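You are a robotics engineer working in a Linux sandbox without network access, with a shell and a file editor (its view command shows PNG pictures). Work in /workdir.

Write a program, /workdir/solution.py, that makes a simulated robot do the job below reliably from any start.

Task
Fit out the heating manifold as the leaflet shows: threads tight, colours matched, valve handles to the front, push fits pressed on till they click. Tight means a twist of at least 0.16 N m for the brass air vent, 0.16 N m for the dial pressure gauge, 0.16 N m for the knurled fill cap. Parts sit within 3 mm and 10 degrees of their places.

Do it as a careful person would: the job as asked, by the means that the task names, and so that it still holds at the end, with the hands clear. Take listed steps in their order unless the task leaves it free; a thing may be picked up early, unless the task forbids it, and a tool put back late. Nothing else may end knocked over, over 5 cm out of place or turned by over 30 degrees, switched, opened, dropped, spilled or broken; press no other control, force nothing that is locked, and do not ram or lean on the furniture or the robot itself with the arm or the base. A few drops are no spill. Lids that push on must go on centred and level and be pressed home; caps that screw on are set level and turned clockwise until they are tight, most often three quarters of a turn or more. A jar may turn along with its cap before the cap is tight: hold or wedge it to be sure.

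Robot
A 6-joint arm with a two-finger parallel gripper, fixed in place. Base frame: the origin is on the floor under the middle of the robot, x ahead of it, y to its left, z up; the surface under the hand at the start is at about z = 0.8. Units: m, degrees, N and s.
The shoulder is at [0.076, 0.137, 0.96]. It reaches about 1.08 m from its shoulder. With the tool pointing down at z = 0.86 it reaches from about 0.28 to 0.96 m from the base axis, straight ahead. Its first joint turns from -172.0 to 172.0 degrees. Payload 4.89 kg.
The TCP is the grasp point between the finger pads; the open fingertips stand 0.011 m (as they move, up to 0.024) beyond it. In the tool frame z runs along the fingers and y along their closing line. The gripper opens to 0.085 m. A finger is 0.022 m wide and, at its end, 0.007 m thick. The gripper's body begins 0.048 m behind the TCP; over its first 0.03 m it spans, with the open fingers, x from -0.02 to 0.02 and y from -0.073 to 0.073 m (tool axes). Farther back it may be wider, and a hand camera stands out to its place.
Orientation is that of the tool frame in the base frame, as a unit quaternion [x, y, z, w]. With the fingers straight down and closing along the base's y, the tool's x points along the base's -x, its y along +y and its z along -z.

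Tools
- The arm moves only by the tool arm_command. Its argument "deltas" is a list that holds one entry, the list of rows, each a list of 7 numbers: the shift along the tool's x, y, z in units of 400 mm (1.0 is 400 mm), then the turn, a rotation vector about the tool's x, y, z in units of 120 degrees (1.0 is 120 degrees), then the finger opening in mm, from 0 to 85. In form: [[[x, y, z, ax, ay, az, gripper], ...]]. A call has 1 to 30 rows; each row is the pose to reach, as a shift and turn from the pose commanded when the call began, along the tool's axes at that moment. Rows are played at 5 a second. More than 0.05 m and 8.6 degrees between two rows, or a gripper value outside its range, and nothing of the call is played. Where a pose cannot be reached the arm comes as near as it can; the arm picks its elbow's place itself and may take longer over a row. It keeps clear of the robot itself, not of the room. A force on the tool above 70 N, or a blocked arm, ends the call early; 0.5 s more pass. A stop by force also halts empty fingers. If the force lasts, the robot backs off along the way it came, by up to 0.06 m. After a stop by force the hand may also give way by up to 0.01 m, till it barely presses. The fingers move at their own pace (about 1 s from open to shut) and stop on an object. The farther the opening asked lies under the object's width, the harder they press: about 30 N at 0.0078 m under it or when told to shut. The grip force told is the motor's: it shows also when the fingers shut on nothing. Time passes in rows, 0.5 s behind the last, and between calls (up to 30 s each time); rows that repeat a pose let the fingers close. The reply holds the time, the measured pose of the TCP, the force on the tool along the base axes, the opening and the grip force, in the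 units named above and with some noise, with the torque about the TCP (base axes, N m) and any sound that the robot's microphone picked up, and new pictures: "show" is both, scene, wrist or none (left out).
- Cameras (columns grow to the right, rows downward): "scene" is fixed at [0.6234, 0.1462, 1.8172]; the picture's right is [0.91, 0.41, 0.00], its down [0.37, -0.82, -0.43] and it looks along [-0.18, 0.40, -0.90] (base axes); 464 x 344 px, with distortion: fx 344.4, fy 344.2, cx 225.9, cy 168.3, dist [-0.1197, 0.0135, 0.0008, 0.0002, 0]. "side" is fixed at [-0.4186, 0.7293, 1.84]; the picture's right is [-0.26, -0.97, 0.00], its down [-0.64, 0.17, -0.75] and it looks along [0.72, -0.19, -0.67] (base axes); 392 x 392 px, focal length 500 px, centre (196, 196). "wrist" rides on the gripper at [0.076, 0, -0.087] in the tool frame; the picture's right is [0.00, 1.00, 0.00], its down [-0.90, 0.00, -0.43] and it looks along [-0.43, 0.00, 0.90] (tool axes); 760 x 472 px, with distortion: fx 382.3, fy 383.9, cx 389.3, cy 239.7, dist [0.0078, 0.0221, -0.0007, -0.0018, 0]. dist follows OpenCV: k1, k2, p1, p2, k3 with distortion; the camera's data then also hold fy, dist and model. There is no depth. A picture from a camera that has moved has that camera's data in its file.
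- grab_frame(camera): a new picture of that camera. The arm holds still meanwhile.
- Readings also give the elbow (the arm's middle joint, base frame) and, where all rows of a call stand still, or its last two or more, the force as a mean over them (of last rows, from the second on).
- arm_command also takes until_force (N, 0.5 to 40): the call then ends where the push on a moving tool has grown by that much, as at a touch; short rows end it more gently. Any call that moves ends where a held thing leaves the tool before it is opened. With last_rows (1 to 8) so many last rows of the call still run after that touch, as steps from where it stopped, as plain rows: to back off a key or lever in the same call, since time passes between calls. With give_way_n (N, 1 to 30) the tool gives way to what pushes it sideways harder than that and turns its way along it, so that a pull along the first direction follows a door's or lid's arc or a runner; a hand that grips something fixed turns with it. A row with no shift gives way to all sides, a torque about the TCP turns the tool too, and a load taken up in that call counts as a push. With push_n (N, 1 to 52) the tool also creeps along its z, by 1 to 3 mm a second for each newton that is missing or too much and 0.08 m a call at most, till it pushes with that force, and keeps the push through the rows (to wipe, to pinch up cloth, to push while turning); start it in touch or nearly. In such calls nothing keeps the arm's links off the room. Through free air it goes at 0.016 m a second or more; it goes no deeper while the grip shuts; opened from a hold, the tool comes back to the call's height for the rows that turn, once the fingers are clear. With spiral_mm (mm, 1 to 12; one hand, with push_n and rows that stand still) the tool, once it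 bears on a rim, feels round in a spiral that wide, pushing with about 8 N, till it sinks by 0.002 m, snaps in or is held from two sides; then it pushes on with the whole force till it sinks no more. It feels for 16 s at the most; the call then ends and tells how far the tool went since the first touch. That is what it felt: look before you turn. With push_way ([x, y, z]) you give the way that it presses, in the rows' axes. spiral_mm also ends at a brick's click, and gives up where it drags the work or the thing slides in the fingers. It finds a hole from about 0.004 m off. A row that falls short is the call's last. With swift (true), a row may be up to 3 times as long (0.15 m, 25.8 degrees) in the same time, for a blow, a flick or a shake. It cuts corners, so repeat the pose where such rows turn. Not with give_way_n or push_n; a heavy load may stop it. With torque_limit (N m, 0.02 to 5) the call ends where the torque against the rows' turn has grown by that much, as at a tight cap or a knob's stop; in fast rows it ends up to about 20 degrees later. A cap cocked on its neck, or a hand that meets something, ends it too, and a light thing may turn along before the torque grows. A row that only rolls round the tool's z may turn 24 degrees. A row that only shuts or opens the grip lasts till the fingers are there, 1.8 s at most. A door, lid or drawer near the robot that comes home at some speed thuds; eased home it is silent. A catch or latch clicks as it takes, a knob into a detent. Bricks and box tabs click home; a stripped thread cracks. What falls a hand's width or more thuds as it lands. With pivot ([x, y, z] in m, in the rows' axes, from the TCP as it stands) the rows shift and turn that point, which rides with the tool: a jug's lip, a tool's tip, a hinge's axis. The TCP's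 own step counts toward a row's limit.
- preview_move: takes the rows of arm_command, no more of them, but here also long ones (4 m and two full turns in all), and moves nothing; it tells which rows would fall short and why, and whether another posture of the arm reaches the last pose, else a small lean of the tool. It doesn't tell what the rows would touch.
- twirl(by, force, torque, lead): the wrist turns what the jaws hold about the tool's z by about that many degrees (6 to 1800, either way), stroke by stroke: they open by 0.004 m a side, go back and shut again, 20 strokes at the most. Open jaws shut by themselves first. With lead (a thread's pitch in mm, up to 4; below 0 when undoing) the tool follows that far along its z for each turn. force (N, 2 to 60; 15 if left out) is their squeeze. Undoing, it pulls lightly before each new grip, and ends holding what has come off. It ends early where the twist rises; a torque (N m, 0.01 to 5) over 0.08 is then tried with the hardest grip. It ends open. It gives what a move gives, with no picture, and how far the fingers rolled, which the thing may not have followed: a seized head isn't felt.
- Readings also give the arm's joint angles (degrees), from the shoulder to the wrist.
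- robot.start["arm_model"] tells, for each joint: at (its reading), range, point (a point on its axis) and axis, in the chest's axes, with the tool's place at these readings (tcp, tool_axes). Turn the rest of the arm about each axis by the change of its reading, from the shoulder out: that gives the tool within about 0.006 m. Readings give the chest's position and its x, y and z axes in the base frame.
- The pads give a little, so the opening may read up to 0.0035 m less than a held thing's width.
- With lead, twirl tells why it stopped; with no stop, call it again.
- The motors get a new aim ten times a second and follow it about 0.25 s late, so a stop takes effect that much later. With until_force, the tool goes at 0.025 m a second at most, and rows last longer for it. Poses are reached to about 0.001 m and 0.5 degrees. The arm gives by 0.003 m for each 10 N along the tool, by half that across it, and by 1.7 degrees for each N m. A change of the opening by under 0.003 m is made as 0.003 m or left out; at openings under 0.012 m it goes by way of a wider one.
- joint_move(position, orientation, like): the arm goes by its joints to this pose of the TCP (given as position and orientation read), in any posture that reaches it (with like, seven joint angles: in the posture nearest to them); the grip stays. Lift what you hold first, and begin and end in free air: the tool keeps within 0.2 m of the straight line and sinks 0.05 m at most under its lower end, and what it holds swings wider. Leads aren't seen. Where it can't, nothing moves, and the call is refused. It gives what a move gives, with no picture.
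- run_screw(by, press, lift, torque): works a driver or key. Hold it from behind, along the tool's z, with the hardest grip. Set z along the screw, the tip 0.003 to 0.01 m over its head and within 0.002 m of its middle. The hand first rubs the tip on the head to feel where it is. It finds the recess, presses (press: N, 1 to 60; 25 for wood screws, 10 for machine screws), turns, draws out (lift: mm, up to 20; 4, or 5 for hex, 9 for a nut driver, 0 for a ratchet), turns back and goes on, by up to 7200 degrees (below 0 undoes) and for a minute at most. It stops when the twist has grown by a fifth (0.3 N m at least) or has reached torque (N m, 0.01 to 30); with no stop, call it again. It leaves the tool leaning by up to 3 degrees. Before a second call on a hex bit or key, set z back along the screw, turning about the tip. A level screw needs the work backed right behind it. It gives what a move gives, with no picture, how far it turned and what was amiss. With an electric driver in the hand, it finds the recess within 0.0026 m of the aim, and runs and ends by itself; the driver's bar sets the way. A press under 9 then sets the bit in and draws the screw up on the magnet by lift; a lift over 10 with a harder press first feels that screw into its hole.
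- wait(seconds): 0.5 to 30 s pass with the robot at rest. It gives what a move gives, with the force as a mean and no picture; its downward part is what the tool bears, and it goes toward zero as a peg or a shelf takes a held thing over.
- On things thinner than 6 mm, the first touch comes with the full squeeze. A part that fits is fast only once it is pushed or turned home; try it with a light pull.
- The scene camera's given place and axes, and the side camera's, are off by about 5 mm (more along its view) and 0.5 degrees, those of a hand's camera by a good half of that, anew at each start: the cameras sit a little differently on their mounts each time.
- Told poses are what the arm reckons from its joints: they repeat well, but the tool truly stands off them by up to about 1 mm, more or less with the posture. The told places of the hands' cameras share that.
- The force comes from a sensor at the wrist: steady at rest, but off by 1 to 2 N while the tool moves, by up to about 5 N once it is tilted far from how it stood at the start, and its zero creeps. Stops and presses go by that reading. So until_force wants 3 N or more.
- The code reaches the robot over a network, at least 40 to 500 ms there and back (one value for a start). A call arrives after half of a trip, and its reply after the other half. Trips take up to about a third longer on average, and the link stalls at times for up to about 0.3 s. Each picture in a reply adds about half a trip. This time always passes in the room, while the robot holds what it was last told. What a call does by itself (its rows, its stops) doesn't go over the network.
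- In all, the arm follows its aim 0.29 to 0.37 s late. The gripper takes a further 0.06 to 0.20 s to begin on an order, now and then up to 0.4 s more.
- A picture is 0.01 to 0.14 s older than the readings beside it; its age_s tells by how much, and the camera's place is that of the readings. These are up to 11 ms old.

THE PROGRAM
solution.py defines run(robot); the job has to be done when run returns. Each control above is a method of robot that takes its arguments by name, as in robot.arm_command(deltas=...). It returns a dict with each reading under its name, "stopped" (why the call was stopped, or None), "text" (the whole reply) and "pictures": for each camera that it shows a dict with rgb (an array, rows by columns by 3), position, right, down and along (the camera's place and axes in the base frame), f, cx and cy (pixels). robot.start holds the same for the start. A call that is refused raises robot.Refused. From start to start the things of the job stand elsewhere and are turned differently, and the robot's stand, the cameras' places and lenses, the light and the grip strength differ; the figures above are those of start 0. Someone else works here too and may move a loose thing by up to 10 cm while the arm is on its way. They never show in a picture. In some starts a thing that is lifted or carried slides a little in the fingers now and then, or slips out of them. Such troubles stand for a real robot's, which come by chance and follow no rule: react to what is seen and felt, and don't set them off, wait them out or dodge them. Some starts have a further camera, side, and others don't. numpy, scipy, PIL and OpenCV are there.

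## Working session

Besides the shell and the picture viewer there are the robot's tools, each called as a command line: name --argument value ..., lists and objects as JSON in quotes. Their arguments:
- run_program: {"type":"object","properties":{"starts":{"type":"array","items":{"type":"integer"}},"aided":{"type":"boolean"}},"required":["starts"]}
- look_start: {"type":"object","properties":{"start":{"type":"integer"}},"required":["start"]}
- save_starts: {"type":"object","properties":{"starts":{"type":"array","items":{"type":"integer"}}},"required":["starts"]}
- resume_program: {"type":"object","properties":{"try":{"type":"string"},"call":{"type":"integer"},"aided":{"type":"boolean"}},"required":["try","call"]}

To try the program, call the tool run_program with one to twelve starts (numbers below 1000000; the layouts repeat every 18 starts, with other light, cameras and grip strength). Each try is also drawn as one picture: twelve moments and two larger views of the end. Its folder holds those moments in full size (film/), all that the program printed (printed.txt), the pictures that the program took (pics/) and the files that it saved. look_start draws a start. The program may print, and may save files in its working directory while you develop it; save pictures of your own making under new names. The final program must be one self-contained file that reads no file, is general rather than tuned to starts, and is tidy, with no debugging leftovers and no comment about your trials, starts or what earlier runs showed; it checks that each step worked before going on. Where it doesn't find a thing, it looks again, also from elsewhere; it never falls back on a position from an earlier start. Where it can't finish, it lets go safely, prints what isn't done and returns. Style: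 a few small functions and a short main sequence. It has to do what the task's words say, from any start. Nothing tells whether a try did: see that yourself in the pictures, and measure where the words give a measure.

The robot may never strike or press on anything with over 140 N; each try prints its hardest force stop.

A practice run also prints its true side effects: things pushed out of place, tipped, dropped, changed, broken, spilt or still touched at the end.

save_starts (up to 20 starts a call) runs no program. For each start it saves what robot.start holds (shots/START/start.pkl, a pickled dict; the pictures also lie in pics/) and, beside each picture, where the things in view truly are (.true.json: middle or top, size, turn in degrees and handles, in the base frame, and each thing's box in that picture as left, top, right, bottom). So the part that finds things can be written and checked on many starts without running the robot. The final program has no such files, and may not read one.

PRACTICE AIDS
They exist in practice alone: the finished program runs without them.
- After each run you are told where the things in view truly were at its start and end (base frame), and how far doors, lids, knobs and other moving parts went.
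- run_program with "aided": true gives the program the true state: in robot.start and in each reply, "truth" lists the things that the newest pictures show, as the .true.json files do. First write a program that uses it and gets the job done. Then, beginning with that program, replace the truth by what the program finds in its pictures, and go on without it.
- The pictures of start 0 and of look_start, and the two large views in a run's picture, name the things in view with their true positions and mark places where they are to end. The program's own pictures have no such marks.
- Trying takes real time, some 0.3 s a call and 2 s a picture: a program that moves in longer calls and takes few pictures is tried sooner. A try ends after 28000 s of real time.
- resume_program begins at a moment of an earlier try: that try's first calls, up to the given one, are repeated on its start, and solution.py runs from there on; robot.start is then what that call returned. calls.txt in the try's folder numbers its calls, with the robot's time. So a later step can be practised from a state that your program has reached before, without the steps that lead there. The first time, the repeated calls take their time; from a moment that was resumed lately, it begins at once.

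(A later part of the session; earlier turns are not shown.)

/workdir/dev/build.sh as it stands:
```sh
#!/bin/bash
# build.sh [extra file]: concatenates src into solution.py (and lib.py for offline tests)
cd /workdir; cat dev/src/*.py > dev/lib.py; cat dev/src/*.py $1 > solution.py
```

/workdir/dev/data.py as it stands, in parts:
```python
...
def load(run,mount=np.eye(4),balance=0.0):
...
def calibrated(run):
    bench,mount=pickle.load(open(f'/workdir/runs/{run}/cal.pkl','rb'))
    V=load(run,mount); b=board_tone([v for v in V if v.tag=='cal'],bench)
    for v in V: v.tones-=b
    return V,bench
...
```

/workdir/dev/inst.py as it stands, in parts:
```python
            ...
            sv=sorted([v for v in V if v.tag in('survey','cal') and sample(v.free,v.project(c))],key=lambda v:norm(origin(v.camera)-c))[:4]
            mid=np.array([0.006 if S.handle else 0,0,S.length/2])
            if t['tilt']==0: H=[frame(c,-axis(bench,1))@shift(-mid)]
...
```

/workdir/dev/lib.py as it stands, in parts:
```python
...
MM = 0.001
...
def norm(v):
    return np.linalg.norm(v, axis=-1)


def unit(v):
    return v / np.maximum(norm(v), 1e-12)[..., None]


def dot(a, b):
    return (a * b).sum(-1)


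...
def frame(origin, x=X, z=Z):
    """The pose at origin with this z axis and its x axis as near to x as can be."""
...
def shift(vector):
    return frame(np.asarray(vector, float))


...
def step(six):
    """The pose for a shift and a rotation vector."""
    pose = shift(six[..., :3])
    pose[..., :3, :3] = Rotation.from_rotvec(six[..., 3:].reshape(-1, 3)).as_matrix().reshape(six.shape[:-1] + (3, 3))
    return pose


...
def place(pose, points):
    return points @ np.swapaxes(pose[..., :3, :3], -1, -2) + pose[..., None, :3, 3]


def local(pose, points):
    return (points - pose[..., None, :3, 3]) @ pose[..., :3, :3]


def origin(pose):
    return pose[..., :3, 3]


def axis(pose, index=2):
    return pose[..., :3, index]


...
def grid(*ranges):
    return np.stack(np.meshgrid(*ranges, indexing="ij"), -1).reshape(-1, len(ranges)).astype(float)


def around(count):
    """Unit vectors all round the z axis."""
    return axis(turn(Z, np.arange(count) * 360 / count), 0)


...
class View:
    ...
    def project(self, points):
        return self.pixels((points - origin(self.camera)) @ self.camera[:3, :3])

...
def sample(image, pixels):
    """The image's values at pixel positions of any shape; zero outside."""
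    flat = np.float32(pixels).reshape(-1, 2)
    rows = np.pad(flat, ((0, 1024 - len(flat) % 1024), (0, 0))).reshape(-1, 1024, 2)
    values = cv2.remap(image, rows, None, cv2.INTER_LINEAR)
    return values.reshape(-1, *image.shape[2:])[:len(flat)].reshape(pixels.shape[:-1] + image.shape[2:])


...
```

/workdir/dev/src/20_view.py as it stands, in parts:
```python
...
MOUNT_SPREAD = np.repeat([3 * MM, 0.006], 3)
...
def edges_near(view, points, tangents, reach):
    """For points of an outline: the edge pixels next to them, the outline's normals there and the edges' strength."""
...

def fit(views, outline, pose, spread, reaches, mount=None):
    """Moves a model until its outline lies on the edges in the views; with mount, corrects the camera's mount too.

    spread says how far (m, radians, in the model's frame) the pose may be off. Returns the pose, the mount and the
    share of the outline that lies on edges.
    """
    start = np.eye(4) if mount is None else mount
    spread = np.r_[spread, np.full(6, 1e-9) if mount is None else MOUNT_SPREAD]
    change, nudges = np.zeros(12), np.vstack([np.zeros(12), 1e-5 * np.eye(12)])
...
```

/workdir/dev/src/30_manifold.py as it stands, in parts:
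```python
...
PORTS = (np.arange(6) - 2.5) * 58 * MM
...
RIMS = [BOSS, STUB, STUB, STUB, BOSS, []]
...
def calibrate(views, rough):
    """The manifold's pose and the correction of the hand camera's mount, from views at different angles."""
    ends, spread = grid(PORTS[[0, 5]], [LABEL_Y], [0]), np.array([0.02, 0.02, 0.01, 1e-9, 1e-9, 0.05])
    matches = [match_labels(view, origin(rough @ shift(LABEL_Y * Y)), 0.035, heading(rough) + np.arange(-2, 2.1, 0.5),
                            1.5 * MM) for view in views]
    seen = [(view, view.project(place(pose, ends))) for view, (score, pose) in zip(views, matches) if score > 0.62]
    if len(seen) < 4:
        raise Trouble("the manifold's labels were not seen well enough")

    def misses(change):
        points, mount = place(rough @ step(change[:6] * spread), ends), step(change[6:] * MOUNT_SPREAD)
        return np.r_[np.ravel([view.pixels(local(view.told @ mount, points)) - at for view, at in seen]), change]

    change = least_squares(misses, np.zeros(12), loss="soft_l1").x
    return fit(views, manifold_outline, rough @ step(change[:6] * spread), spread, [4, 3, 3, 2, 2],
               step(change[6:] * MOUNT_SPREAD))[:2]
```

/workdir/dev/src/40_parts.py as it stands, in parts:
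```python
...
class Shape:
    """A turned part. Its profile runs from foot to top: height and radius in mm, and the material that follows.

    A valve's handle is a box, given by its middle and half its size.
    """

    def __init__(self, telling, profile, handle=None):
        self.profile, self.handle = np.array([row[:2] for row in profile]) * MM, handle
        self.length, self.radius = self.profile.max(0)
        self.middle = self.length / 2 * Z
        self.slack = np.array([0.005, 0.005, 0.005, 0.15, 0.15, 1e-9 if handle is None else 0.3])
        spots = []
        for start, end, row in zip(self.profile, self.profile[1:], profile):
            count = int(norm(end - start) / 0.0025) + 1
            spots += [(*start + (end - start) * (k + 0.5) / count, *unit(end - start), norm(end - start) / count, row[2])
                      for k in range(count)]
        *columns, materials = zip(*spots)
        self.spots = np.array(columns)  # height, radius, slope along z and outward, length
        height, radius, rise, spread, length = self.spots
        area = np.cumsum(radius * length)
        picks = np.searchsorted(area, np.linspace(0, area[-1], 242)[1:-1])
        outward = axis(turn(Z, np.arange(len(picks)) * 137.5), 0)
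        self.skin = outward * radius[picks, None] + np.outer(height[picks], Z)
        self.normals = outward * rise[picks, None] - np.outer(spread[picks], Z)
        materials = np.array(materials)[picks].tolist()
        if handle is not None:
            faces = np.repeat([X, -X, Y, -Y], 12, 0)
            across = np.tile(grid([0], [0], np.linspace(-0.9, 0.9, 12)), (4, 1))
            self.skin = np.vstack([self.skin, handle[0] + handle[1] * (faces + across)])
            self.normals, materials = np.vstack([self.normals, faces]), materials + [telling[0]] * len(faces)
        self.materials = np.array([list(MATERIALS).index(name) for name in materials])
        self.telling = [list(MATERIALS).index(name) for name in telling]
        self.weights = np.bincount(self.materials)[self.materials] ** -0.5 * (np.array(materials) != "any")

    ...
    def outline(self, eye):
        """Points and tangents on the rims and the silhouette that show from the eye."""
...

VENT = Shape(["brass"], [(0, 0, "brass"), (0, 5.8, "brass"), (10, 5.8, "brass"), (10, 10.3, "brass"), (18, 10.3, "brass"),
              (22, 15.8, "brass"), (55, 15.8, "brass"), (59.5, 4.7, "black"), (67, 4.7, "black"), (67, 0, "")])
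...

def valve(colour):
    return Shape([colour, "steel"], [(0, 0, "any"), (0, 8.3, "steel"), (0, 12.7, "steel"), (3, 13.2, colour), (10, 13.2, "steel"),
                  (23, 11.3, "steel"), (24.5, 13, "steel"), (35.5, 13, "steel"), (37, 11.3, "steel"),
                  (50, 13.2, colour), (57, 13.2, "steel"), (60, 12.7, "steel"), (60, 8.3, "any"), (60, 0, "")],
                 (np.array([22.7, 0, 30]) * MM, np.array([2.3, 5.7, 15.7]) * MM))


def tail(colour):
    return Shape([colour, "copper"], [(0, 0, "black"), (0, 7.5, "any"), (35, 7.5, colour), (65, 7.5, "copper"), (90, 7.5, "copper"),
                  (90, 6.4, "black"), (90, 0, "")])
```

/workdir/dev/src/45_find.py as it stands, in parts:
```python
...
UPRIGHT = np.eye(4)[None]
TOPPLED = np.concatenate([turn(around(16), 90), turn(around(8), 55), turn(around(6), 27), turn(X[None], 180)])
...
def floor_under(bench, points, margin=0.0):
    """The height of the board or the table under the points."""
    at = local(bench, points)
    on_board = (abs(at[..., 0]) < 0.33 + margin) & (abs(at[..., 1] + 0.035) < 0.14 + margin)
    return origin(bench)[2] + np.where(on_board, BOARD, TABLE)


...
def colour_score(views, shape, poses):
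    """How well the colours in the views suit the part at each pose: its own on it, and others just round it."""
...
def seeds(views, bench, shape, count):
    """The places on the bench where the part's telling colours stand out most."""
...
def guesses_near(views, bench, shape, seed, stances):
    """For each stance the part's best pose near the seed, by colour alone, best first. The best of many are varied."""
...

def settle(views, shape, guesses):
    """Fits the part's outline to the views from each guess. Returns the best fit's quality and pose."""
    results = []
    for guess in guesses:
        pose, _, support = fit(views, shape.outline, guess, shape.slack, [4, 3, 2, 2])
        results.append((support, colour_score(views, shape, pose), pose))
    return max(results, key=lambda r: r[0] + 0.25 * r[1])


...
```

```bash
cd /workdir/dev
cat > src/50_cloud.py <<'E'


# ---------------------------------------------------------------- what stands in the way

class DepthMap:
    """Depths from two views, in a camera at the first one whose rows run along the line between them."""
    FOCAL, SIZE = 300.0, np.array([720, 440])

    def __init__(self, first, second):
        base = origin(second.camera) - origin(first.camera)
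        along = axis(first.camera) + axis(second.camera)
        self.camera = frame(origin(first.camera), base, along - unit(base) * dot(along, unit(base)))
        rays = np.dstack([*(np.indices(self.SIZE[::-1])[::-1] - self.SIZE[::-1, None, None][::-1] / 2) / self.FOCAL,
                          np.ones(self.SIZE[::-1])]) @ self.camera[:3, :3].T
        pixels = [view.project(origin(view.camera) + rays) for view in (first, second)]
        nearest = 16 * int(self.FOCAL * norm(base) / 0.16 / 16 + 1)
        left, right = (np.pad(sample(view.rgb, at), ((0, 0), (nearest, 0), (0, 0)))
                       for view, at in zip((first, second), pixels))
        matcher = cv2.StereoSGBM_create(0, nearest, 3, P1=100, P2=900, disp12MaxDiff=1, preFilterCap=31,
                                        uniquenessRatio=12, speckleWindowSize=30, speckleRange=1)
        disparity = matcher.compute(left, right)[:, nearest:] / 16
        self.depth = self.FOCAL * norm(base) / np.maximum(disparity, 1)
        points = origin(self.camera) + rays * self.depth[..., None]
        good = (disparity > 8) & (sample(first.free, pixels[0]) * sample(second.free, second.project(points)) > 0)
        self.depth, self.points = np.float32(self.depth * good), points[good]

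    def compare(self, points):
        """Which points this map confirms, and which it sees through."""
        seen = local(self.camera, points)
        pixels = np.round(seen[:, :2] / np.maximum(seen[:, 2:], 0.01) * self.FOCAL + self.SIZE / 2)
        depth = sample(self.depth, pixels)
        return abs(depth - seen[:, 2]) < 0.004, depth - seen[:, 2] > 0.012


def point_cloud(views, bench):
    """Points on whatever stands on the bench, as far as several pairs of views agree on them."""
    maps = [DepthMap(a, b) for a, b in zip(views, views[1:]) if 0.03 < norm(origin(a.camera) - origin(b.camera)) < 0.2]
    points = np.vstack([depths.points for depths in maps])
    points = points[(points[:, 2] > floor_under(bench, points, 0.005) + 0.007) & (norm(points - origin(bench)) < 0.75)]
    points = points[np.unique(np.int64(points / 0.003) @ [1 << 24, 1 << 12, 1], return_index=True)[1]]
    confirmed, refuted = np.sum([depths.compare(points) for depths in maps], 0)
    return points[(confirmed >= 2) & (confirmed >= refuted)], len(maps)
E
./build.sh; cat > t_cloud.py <<'E'
from inst import *
import sys
def draw(P,bench,sc=1300):
    L=local(bench,P); top=np.zeros((int(.62*sc),int(1.15*sc),3),np.uint8); fr=np.zeros((int(.36*sc),int(1.15*sc),3),np.uint8)
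    cm=cv2.applyColorMap(np.arange(256,dtype=np.uint8)[None],cv2.COLORMAP_TURBO)[0]
    L=L[(abs(L[:,0])<.57)&(L[:,1]>-.3)&(L[:,1]<.31)&(L[:,2]<.33)]
    for p in L[np.argsort(L[:,2])]: cv2.circle(top,(int((p[0]+.575)*sc),int((.31-p[1])*sc)),1,cm[int(np.clip((p[2]+.02)/.3,0,1)**.6*255)].tolist(),-1)
    for p in L[np.argsort(-L[:,1])]:
        if p[1]<0.1: cv2.circle(fr,(int((p[0]+.575)*sc),int((.335-p[2])*sc)),1,cm[int(np.clip((p[1]+.25)/.4,0,1)*255)].tolist(),-1)
    return np.vstack([top,fr])
if __name__=='__main__':
    V,bench=calibrated(sys.argv[1]); V=[v for v in V if v.tag=='survey']
    t=time.time(); P,n=point_cloud(V,bench); print(len(P),n,time.time()-t, [round(norm(origin(a.camera)-origin(b.camera)),2) for a,b in zip(V,V[1:])], local(bench,origin(V[3].camera)[None]),local(bench,origin(V[10].camera)[None]))
    cv2.imwrite('../v/a.png',draw(P,bench))
E
python t_cloud.py 008_start9
```

```text
77527 13 4.383765697479248 [np.float64(0.11), np.float64(0.11), np.float64(0.11), np.float64(0.11), np.float64(0.11), np.float64(0.11), np.float64(0.09), np.float64(0.11), np.float64(0.11), np.float64(0.11), np.float64(0.11), np.float64(0.11), np.float64(0.11)] [[-0.007 -0.174  0.446]] [[-0.007 -0.259  0.421]]
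```

View /workdir/v/a.png

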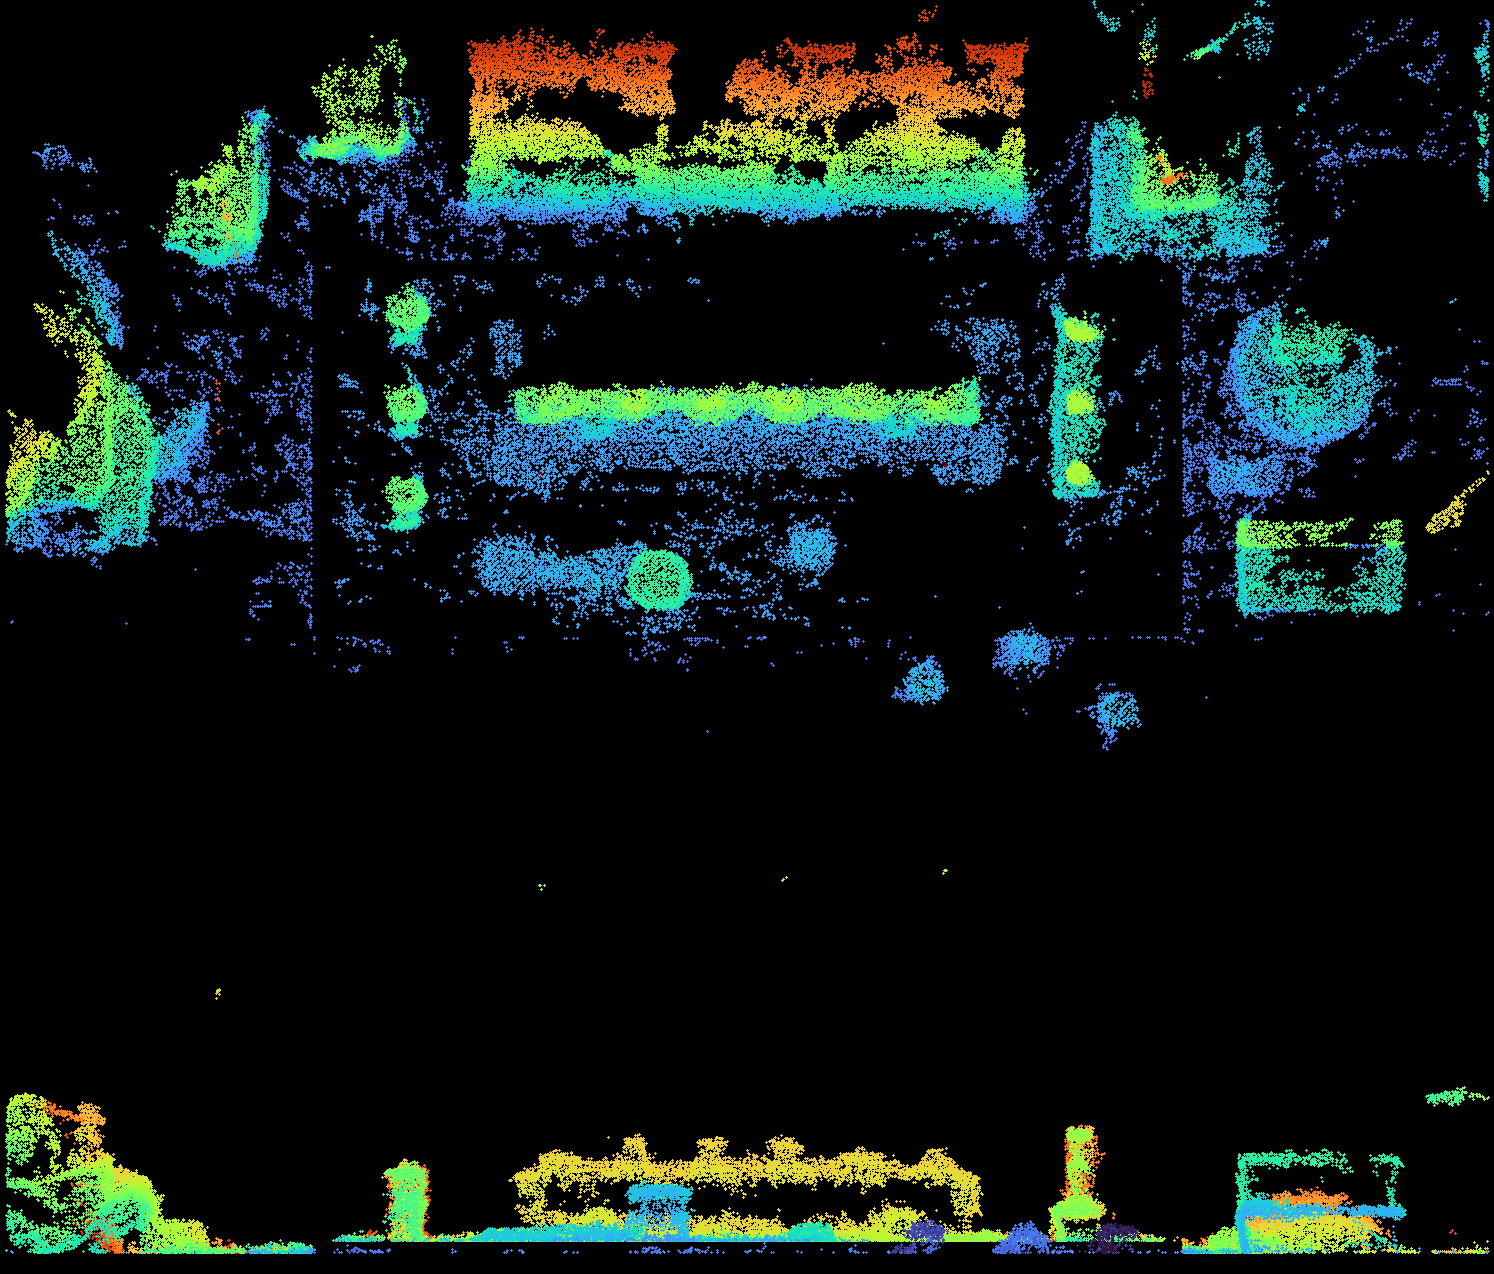

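```bash
cd /workdir
grep -n -i -E "twirl|spiral" runs/00[456]_start8/calls.txt | cut -c1-230 | head -20; grep -i -B1 -A3 -E "twirl|rolled" runs/006_start8/printed.txt | cut -c1-420 | head -50; python - <<'E'
import pickle
s=pickle.load(open('shots/5/start.pkl','rb')); print(s.keys()); print(s['arm_model'], s['chest position'])
E
```

```text
runs/005_start8/calls.txt:17:17 85.5 s twirl
runs/005_start8/calls.txt:19:19 149.3 s twirl
runs/005_start8/calls.txt:21:21 163.8 s twirl
runs/005_start8/calls.txt:23:23 178.2 s twirl
runs/006_start8/calls.txt:20:20 85.9 s twirl
runs/006_start8/calls.txt:22:22 124.6 s twirl
['stopped', 'text', 'time', 'position', 'orientation', 'force', 'mean force', 'wrist_torque', 'gripper_width', 'grasp_force', 'joint angles', 'elbow', "joints allow a turn about the tool's z of", 'the tool went since the first touch', 'chest position', 'chest axes', 'stopped in row 10', 'truth', 'pictures']
twirl | time: 85.9 | position: [0.5231, 0.4584, 0.9027] | force: [0.4, 0.2, -0.7] | mean force: [0.26, 0.22, -0.64] | wrist_torque: [-0.02, 0.04, 0.02] | gripper_width: 0.0405 | grasp_force: 0.1 | fingers rolled: 720.0 | strokes: 6
   T knurled fill cap [0.523, 0.46, 0.882] 49.0 0 [0.874, 0.891]
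twirl | time: 124.6 | position: [0.5233, 0.459, 0.9021] | force: [-0.3, 0.1, -0.3] | mean force: [-0.31, -0.04, -0.36] | wrist_torque: [-0.01, -0.07, 0.01] | gripper_width: 0.0405 | grasp_force: 0.1 | fingers rolled: 341.0 | strokes: 5 | stopped: the twist at the wrist rose to the torque asked for
   T knurled fill cap [0.523, 0.46, 0.881] 53.0 0 [0.872, 0.889]
0 -21.8 [-0.01, -0.07, 0.21] [-0.25, -0.16, -0.31] None None
1 -20.6 [0.0, -0.04, 0.24] [0.22, -0.14, 0.03] None None
dict_keys(['stopped', 'text', 'time', 'position', 'orientation', 'force', 'wrist_torque', 'gripper_width', 'grasp_force', 'joint angles', 'elbow', 'chest position', 'chest axes', 'pictures', 'arm_model'])
{'at': [77.6, 6.79, 0.0, 83.99, 90.8, 90.0, 77.58], 'range': [[-170.0, 170.0], [-95.0, 112.0], [0.0, 0.0], [2.0, 164.0], [-66.0, 273.0], [-170.0, 170.0], [-175.0, 175.0]], 'point': [[0.06, 0.0, 0.0], [-0.0748, 0.0296, 0.0], [-0.0748, 0.0296, 0.0], [0.064, 0.0506, 0.422], [0.1481, 0.4334, 0.4167], [0.0241, 0.4607, 0.4167], [0.0455, 0.5584, 0.3167]], 'axis': [[0.0, 0.0, 1.0], [-0.9767, 0.2147, 0.0], [0.0, 0.0, 0.0], [-0.9767, 0.2147, 0.0], [0.9767, -0.2147, 0.0], [-0.2147, -0.9767, -0.0004], [0.0001, 0.0004, -1.0]], 'slides': [False, False, False, False, False, False, False], 'tcp': [0.0455, 0.5584, 0.1747], 'tool_axes': [[-1.0, -0.0004, -0.0001], [-0.0004, 1.0, 0.0004], [0.0001, 0.0004, -1.0]]} [0.0, -0.0001, 0.96]
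```

```bash
cd /workdir/dev; python - <<'E'
s=open('src/20_view.py').read()
a=s.index('def fit(')
s=s[:a]+'''def fit(views, outline, pose, pivot, spread, reaches, mount=None):
    """Moves a model until its outline lies on the edges in the views; with mount, corrects the camera's mount too.

    spread says how far the model may shift along and turn about the axes of pivot (m, radians). Returns the pose,
    the mount and the share of the outline that lies on edges.
    """
    start, held = np.eye(4) if mount is None else mount, np.linalg.inv(pivot) @ pose
    spread = np.r_[spread, np.zeros(6) if mount is None else MOUNT_SPREAD] + 1e-9
    change, nudges = np.zeros(12), np.vstack([np.zeros(12), 1e-5 * np.eye(12)])
    for reach in reaches:
        trials = change + nudges
        poses, remounts = pivot @ step(trials[:, :6]) @ held, step(-change[6:]) @ step(trials[:, 6:])
        slopes, misses, weights, shown = [], [], [], 0
        for view in views:
            if mount is not None:
                view.camera = view.told @ start @ step(change[6:])
            points, tangents = outline(local(poses[0], origin(view.camera)[None])[0])
            shown += sample(view.free, view.project(place(poses[0], points))).sum()
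            edge, across, strength = edges_near(view, place(poses[0], points), tangents @ poses[0, :3, :3].T, reach)
            miss = dot(view.pixels(local(view.camera @ remounts, place(poses, points))) - edge, across)
            slopes.append((miss[1:] - miss[0]).T / 1e-5 * spread)
            misses.append(miss[0])
            weights.append(np.clip((strength - 0.01) / 0.08, 0, 1))
        slopes, misses, weights = map(np.concatenate, (slopes, misses, weights))
        move = np.zeros(12)
        for _ in range(4):
            trust = weights / (1 + ((misses + slopes @ move) / max(0.5, reach / 4)) ** 2) ** 2 / max(1, reach / 2) ** 2
            move = -np.linalg.solve(slopes.T * trust @ slopes + np.eye(12), slopes.T * trust @ misses + change / spread)
        change = change + move * spread
    support = (weights * (abs(misses + slopes @ move) < 0.8)).sum() / max(shown, 20)
    return pivot @ step(change[:6]) @ held, start @ step(change[6:]), support
'''
open('src/20_view.py','w').write(s)
s=open('src/30_manifold.py').read()
s=s.replace('''    return fit(views, manifold_outline, rough @ step(change[:6] * spread), spread, [4, 3, 3, 2, 2],
               step(change[6:] * MOUNT_SPREAD))[:2]''','''    pose = rough @ step(change[:6] * spread)
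    return fit(views, manifold_outline, pose, pose, spread, [4, 3, 3, 2, 2], step(change[6:] * MOUNT_SPREAD))[:2]


def manifold_skin():
    """Points on the manifold's body, ports and base plate."""
    along = np.arange(-0.178, 0.18, 0.004)
    points = [grid(along, np.linspace(-0.016, 0.016, 9), [0.0525]), grid(along, [-0.016, 0.016], [0.025, 0.035, 0.045]),
              grid(along, np.linspace(-0.05, 0.05, 21), [0])]
    for port, rims in zip(PORTS, RIMS):
        points += [around(16) * radius + [port, 0, height] for height, radius in rims or [(0.0675, 0.006)]]
    return np.vstack(points)''')
open('src/30_manifold.py','w').write(s)

s=open('src/40_parts.py').read()
s=s.replace('''    A valve's handle is a box, given by its middle and half its size.
    """
''','''    telling names the materials to search for, hold the heights between which the fingers may take it, and sure
    the quality from which a fit is believed. A valve's handle is a box, given by its middle and half its size.
    """
''').replace('def __init__(self, telling, profile, handle=None):','def __init__(self, profile, telling, hold, sure, handle=None):')
s=s.replace('''        self.middle = self.length / 2 * Z
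        self.slack = np.array([0.005, 0.005, 0.005, 0.15, 0.15, 1e-9 if handle is None else 0.3])
''','''        self.middle, self.hold, self.sure = self.length / 2 * Z, np.array(hold) * MM, sure
''')
a=s.index('VENT = Shape')
s=s[:a]+'''def valve(colour):
    return Shape([(0, 0, "any"), (0, 8.3, "steel"), (0, 12.7, "steel"), (3, 13.2, colour), (10, 13.2, "steel"),
                  (23, 11.3, "steel"), (24.5, 13, "steel"), (35.5, 13, "steel"), (37, 11.3, "steel"),
                  (50, 13.2, colour), (57, 13.2, "steel"), (60, 12.7, "steel"), (60, 8.3, "any"), (60, 0, "")],
                 [colour, "steel"], (25, 60), 0.6, np.array([[22.7, 0, 30], [2.3, 5.7, 15.7]]) * MM)


def tail(colour):
    return Shape([(0, 0, "black"), (0, 7.5, "any"), (35, 7.5, colour), (65, 7.5, "copper"), (90, 7.5, "copper"),
                  (90, 6.4, "black"), (90, 0, "")], [colour, "copper"], (40, 90), 0.48)


VENT = Shape([(0, 0, "brass"), (0, 5.8, "brass"), (10, 5.8, "brass"), (10, 10.3, "brass"), (18, 10.3, "brass"),
              (22, 15.8, "brass"), (55, 15.8, "brass"), (59.5, 4.7, "black"), (67, 4.7, "black"), (67, 0, "")],
             ["brass"], (22, 55), 0.6)
GAUGE = Shape([(0, 0, "brass"), (0, 5.8, "brass"), (10, 5.8, "brass"), (10, 9.3, "brass"), (24, 9.3, "black"),
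               (24, 21.8, "black"), (43, 21.8, "black"), (44, 20.4, "white"), (44, 0, "")],
              ["black", "white"], (24, 43), 0.62)
FILL_CAP = Shape([(0, 0, "black"), (0, 5.5, "brass"), (0, 13.2, "brass"), (15, 13.2, "brass"), (17, 11.3, "brass"),
                  (17, 0, "")], ["brass"], (1, 15), 0.87)
CAP = Shape([(0, 0, "any"), (0, 8.3, "white"), (0, 11.8, "white"), (2, 12.4, "any"), (5.5, 12.4, "white"),
             (22.5, 12.4, "white"), (26, 9.7, "white"), (26, 0, "")], ["white"], (2, 23), 0.92)


@dataclass(eq=False)
class Part:
    """One part of the job. Its foot meets the port at the height entry, slips in to ready and is home at seat."""
    name: str
    shape: Shape
    port: int
    entry: float
    ready: float
    seat: float
    threaded: bool = False
    pose: np.ndarray = None
    in_port: bool = False
    done: bool = False


def leaflet():
    """The parts in the order of the leaflet's steps."""
    colours = list(enumerate(["red", "blue", "yellow"], 1))
    return ([Part("air vent", VENT, 0, 0.0629, 0.0585, 0.0535, True),
             Part("pressure gauge", GAUGE, 4, 0.0629, 0.0585, 0.0535, True),
             Part("fill cap", FILL_CAP, 5, 0.0675, 0.0615, 0.0565, True)]
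            + [Part(f"{colour} valve", valve(colour), port, 0.076, 0.064, 0.0575) for port, colour in colours]
            + [Part(f"{colour} tail", tail(colour), port, 0.1175, 0.0985, 0.0975) for port, colour in colours]
            + [Part(f"cap on the {colour} tail", CAP, port, 0.1875, 0.169, 0.1675) for port, colour in colours])
'''
open('src/40_parts.py','w').write(s)

s=open('src/45_find.py').read()
a=s.index('def settle')
s=s[:a]+'''def settle(views, shape, guesses, reaches=(4, 3, 2, 2)):
    """Fits the part's outline to the views from each guess. Returns the best fit's quality and pose."""
    spread, results = [0.005, 0.005, 0.005, 0.15, 0.15, 0 if shape.handle is None else 0.3], []
    for guess in guesses:
        pose, _, support = fit(views, shape.outline, guess, guess @ shift(shape.middle), spread, reaches)
        results.append((support + 0.25 * colour_score(views, shape, pose), pose))
    return max(results, key=lambda result: result[0])


def best_views(views, point, count=6):
    """The nearest views that show the point."""
    showing = [view for view in views if sample(view.free, view.project(point))]
    return sorted(showing, key=lambda view: norm(origin(view.camera) - point))[:count]


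def middle_of(shape, pose):
    return origin(pose @ shift(shape.middle))


def distinct(shape, fits):
    """The fits, best first, without those that are the same thing again."""
    kept = []
    for quality, pose in sorted(fits, key=lambda result: -result[0]):
        if all(norm(middle_of(shape, pose) - middle_of(shape, other)) > 0.02 for _, other in kept):
            kept.append((quality, pose))
    return kept


def search(views, bench, shape, count):
    """Qualities and poses of what may be parts of this shape. Toppled ones are sought if too few stand upright."""
    spots = [(best_views(views, seed), seed) for seed in seeds(views, bench, shape, 12)]
    spots = [(near, seed) for near, seed in spots if len(near) > 1]
    fits = [settle(near, shape, guesses_near(near, bench, shape, seed, UPRIGHT)[1]) for near, seed in spots]
    if sum(quality > shape.sure + 0.1 for quality, _ in distinct(shape, fits)) < count:
        rest = [(*guesses_near(near, bench, shape, seed, TOPPLED), near)
                for (near, seed), (quality, _) in zip(spots, fits) if quality < shape.sure + 0.1]
        fits += [settle(near, shape, guesses) for _, guesses, near in sorted(rest, key=lambda one: -one[0])[:6]]
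    return distinct(shape, fits)
'''
open('src/45_find.py','w').write(s)

s=open('src/50_cloud.py').read()
s=s.replace('return abs(depth - seen[:, 2]) < 0.004, depth - seen[:, 2] > 0.012','return abs(depth - seen[:, 2]) < 0.02 * seen[:, 2] ** 2, depth - seen[:, 2] > 0.03 * seen[:, 2] ** 2')
s=s.replace('FOCAL, SIZE = 300.0, np.array([720, 440])','FOCAL, SIZE = 380.0, np.array([800, 500])').replace('0, nearest, 3, P1=100, P2=900','0, nearest, 5, P1=300, P2=2400')
s=s.replace("    return points[(confirmed >= 2) & (confirmed >= refuted)], len(maps)","    low = points[:, 2] < floor_under(bench, points) + 0.02\n    return points[confirmed >= 2 + low * (1 + 2 * refuted) + ~low * refuted // 3], len(maps)")
open('src/50_cloud.py','w').write(s)
s=open('inst.py').read()
s=s.replace('0.006 if S.handle else 0','0.006 if S.handle is not None else 0')
open('inst.py','w').write(s)
E
./build.sh; python t_cloud.py 008_start12 | cut -c1-40
```

```text
68074 13 6.034068822860718 [np.float64(0
```

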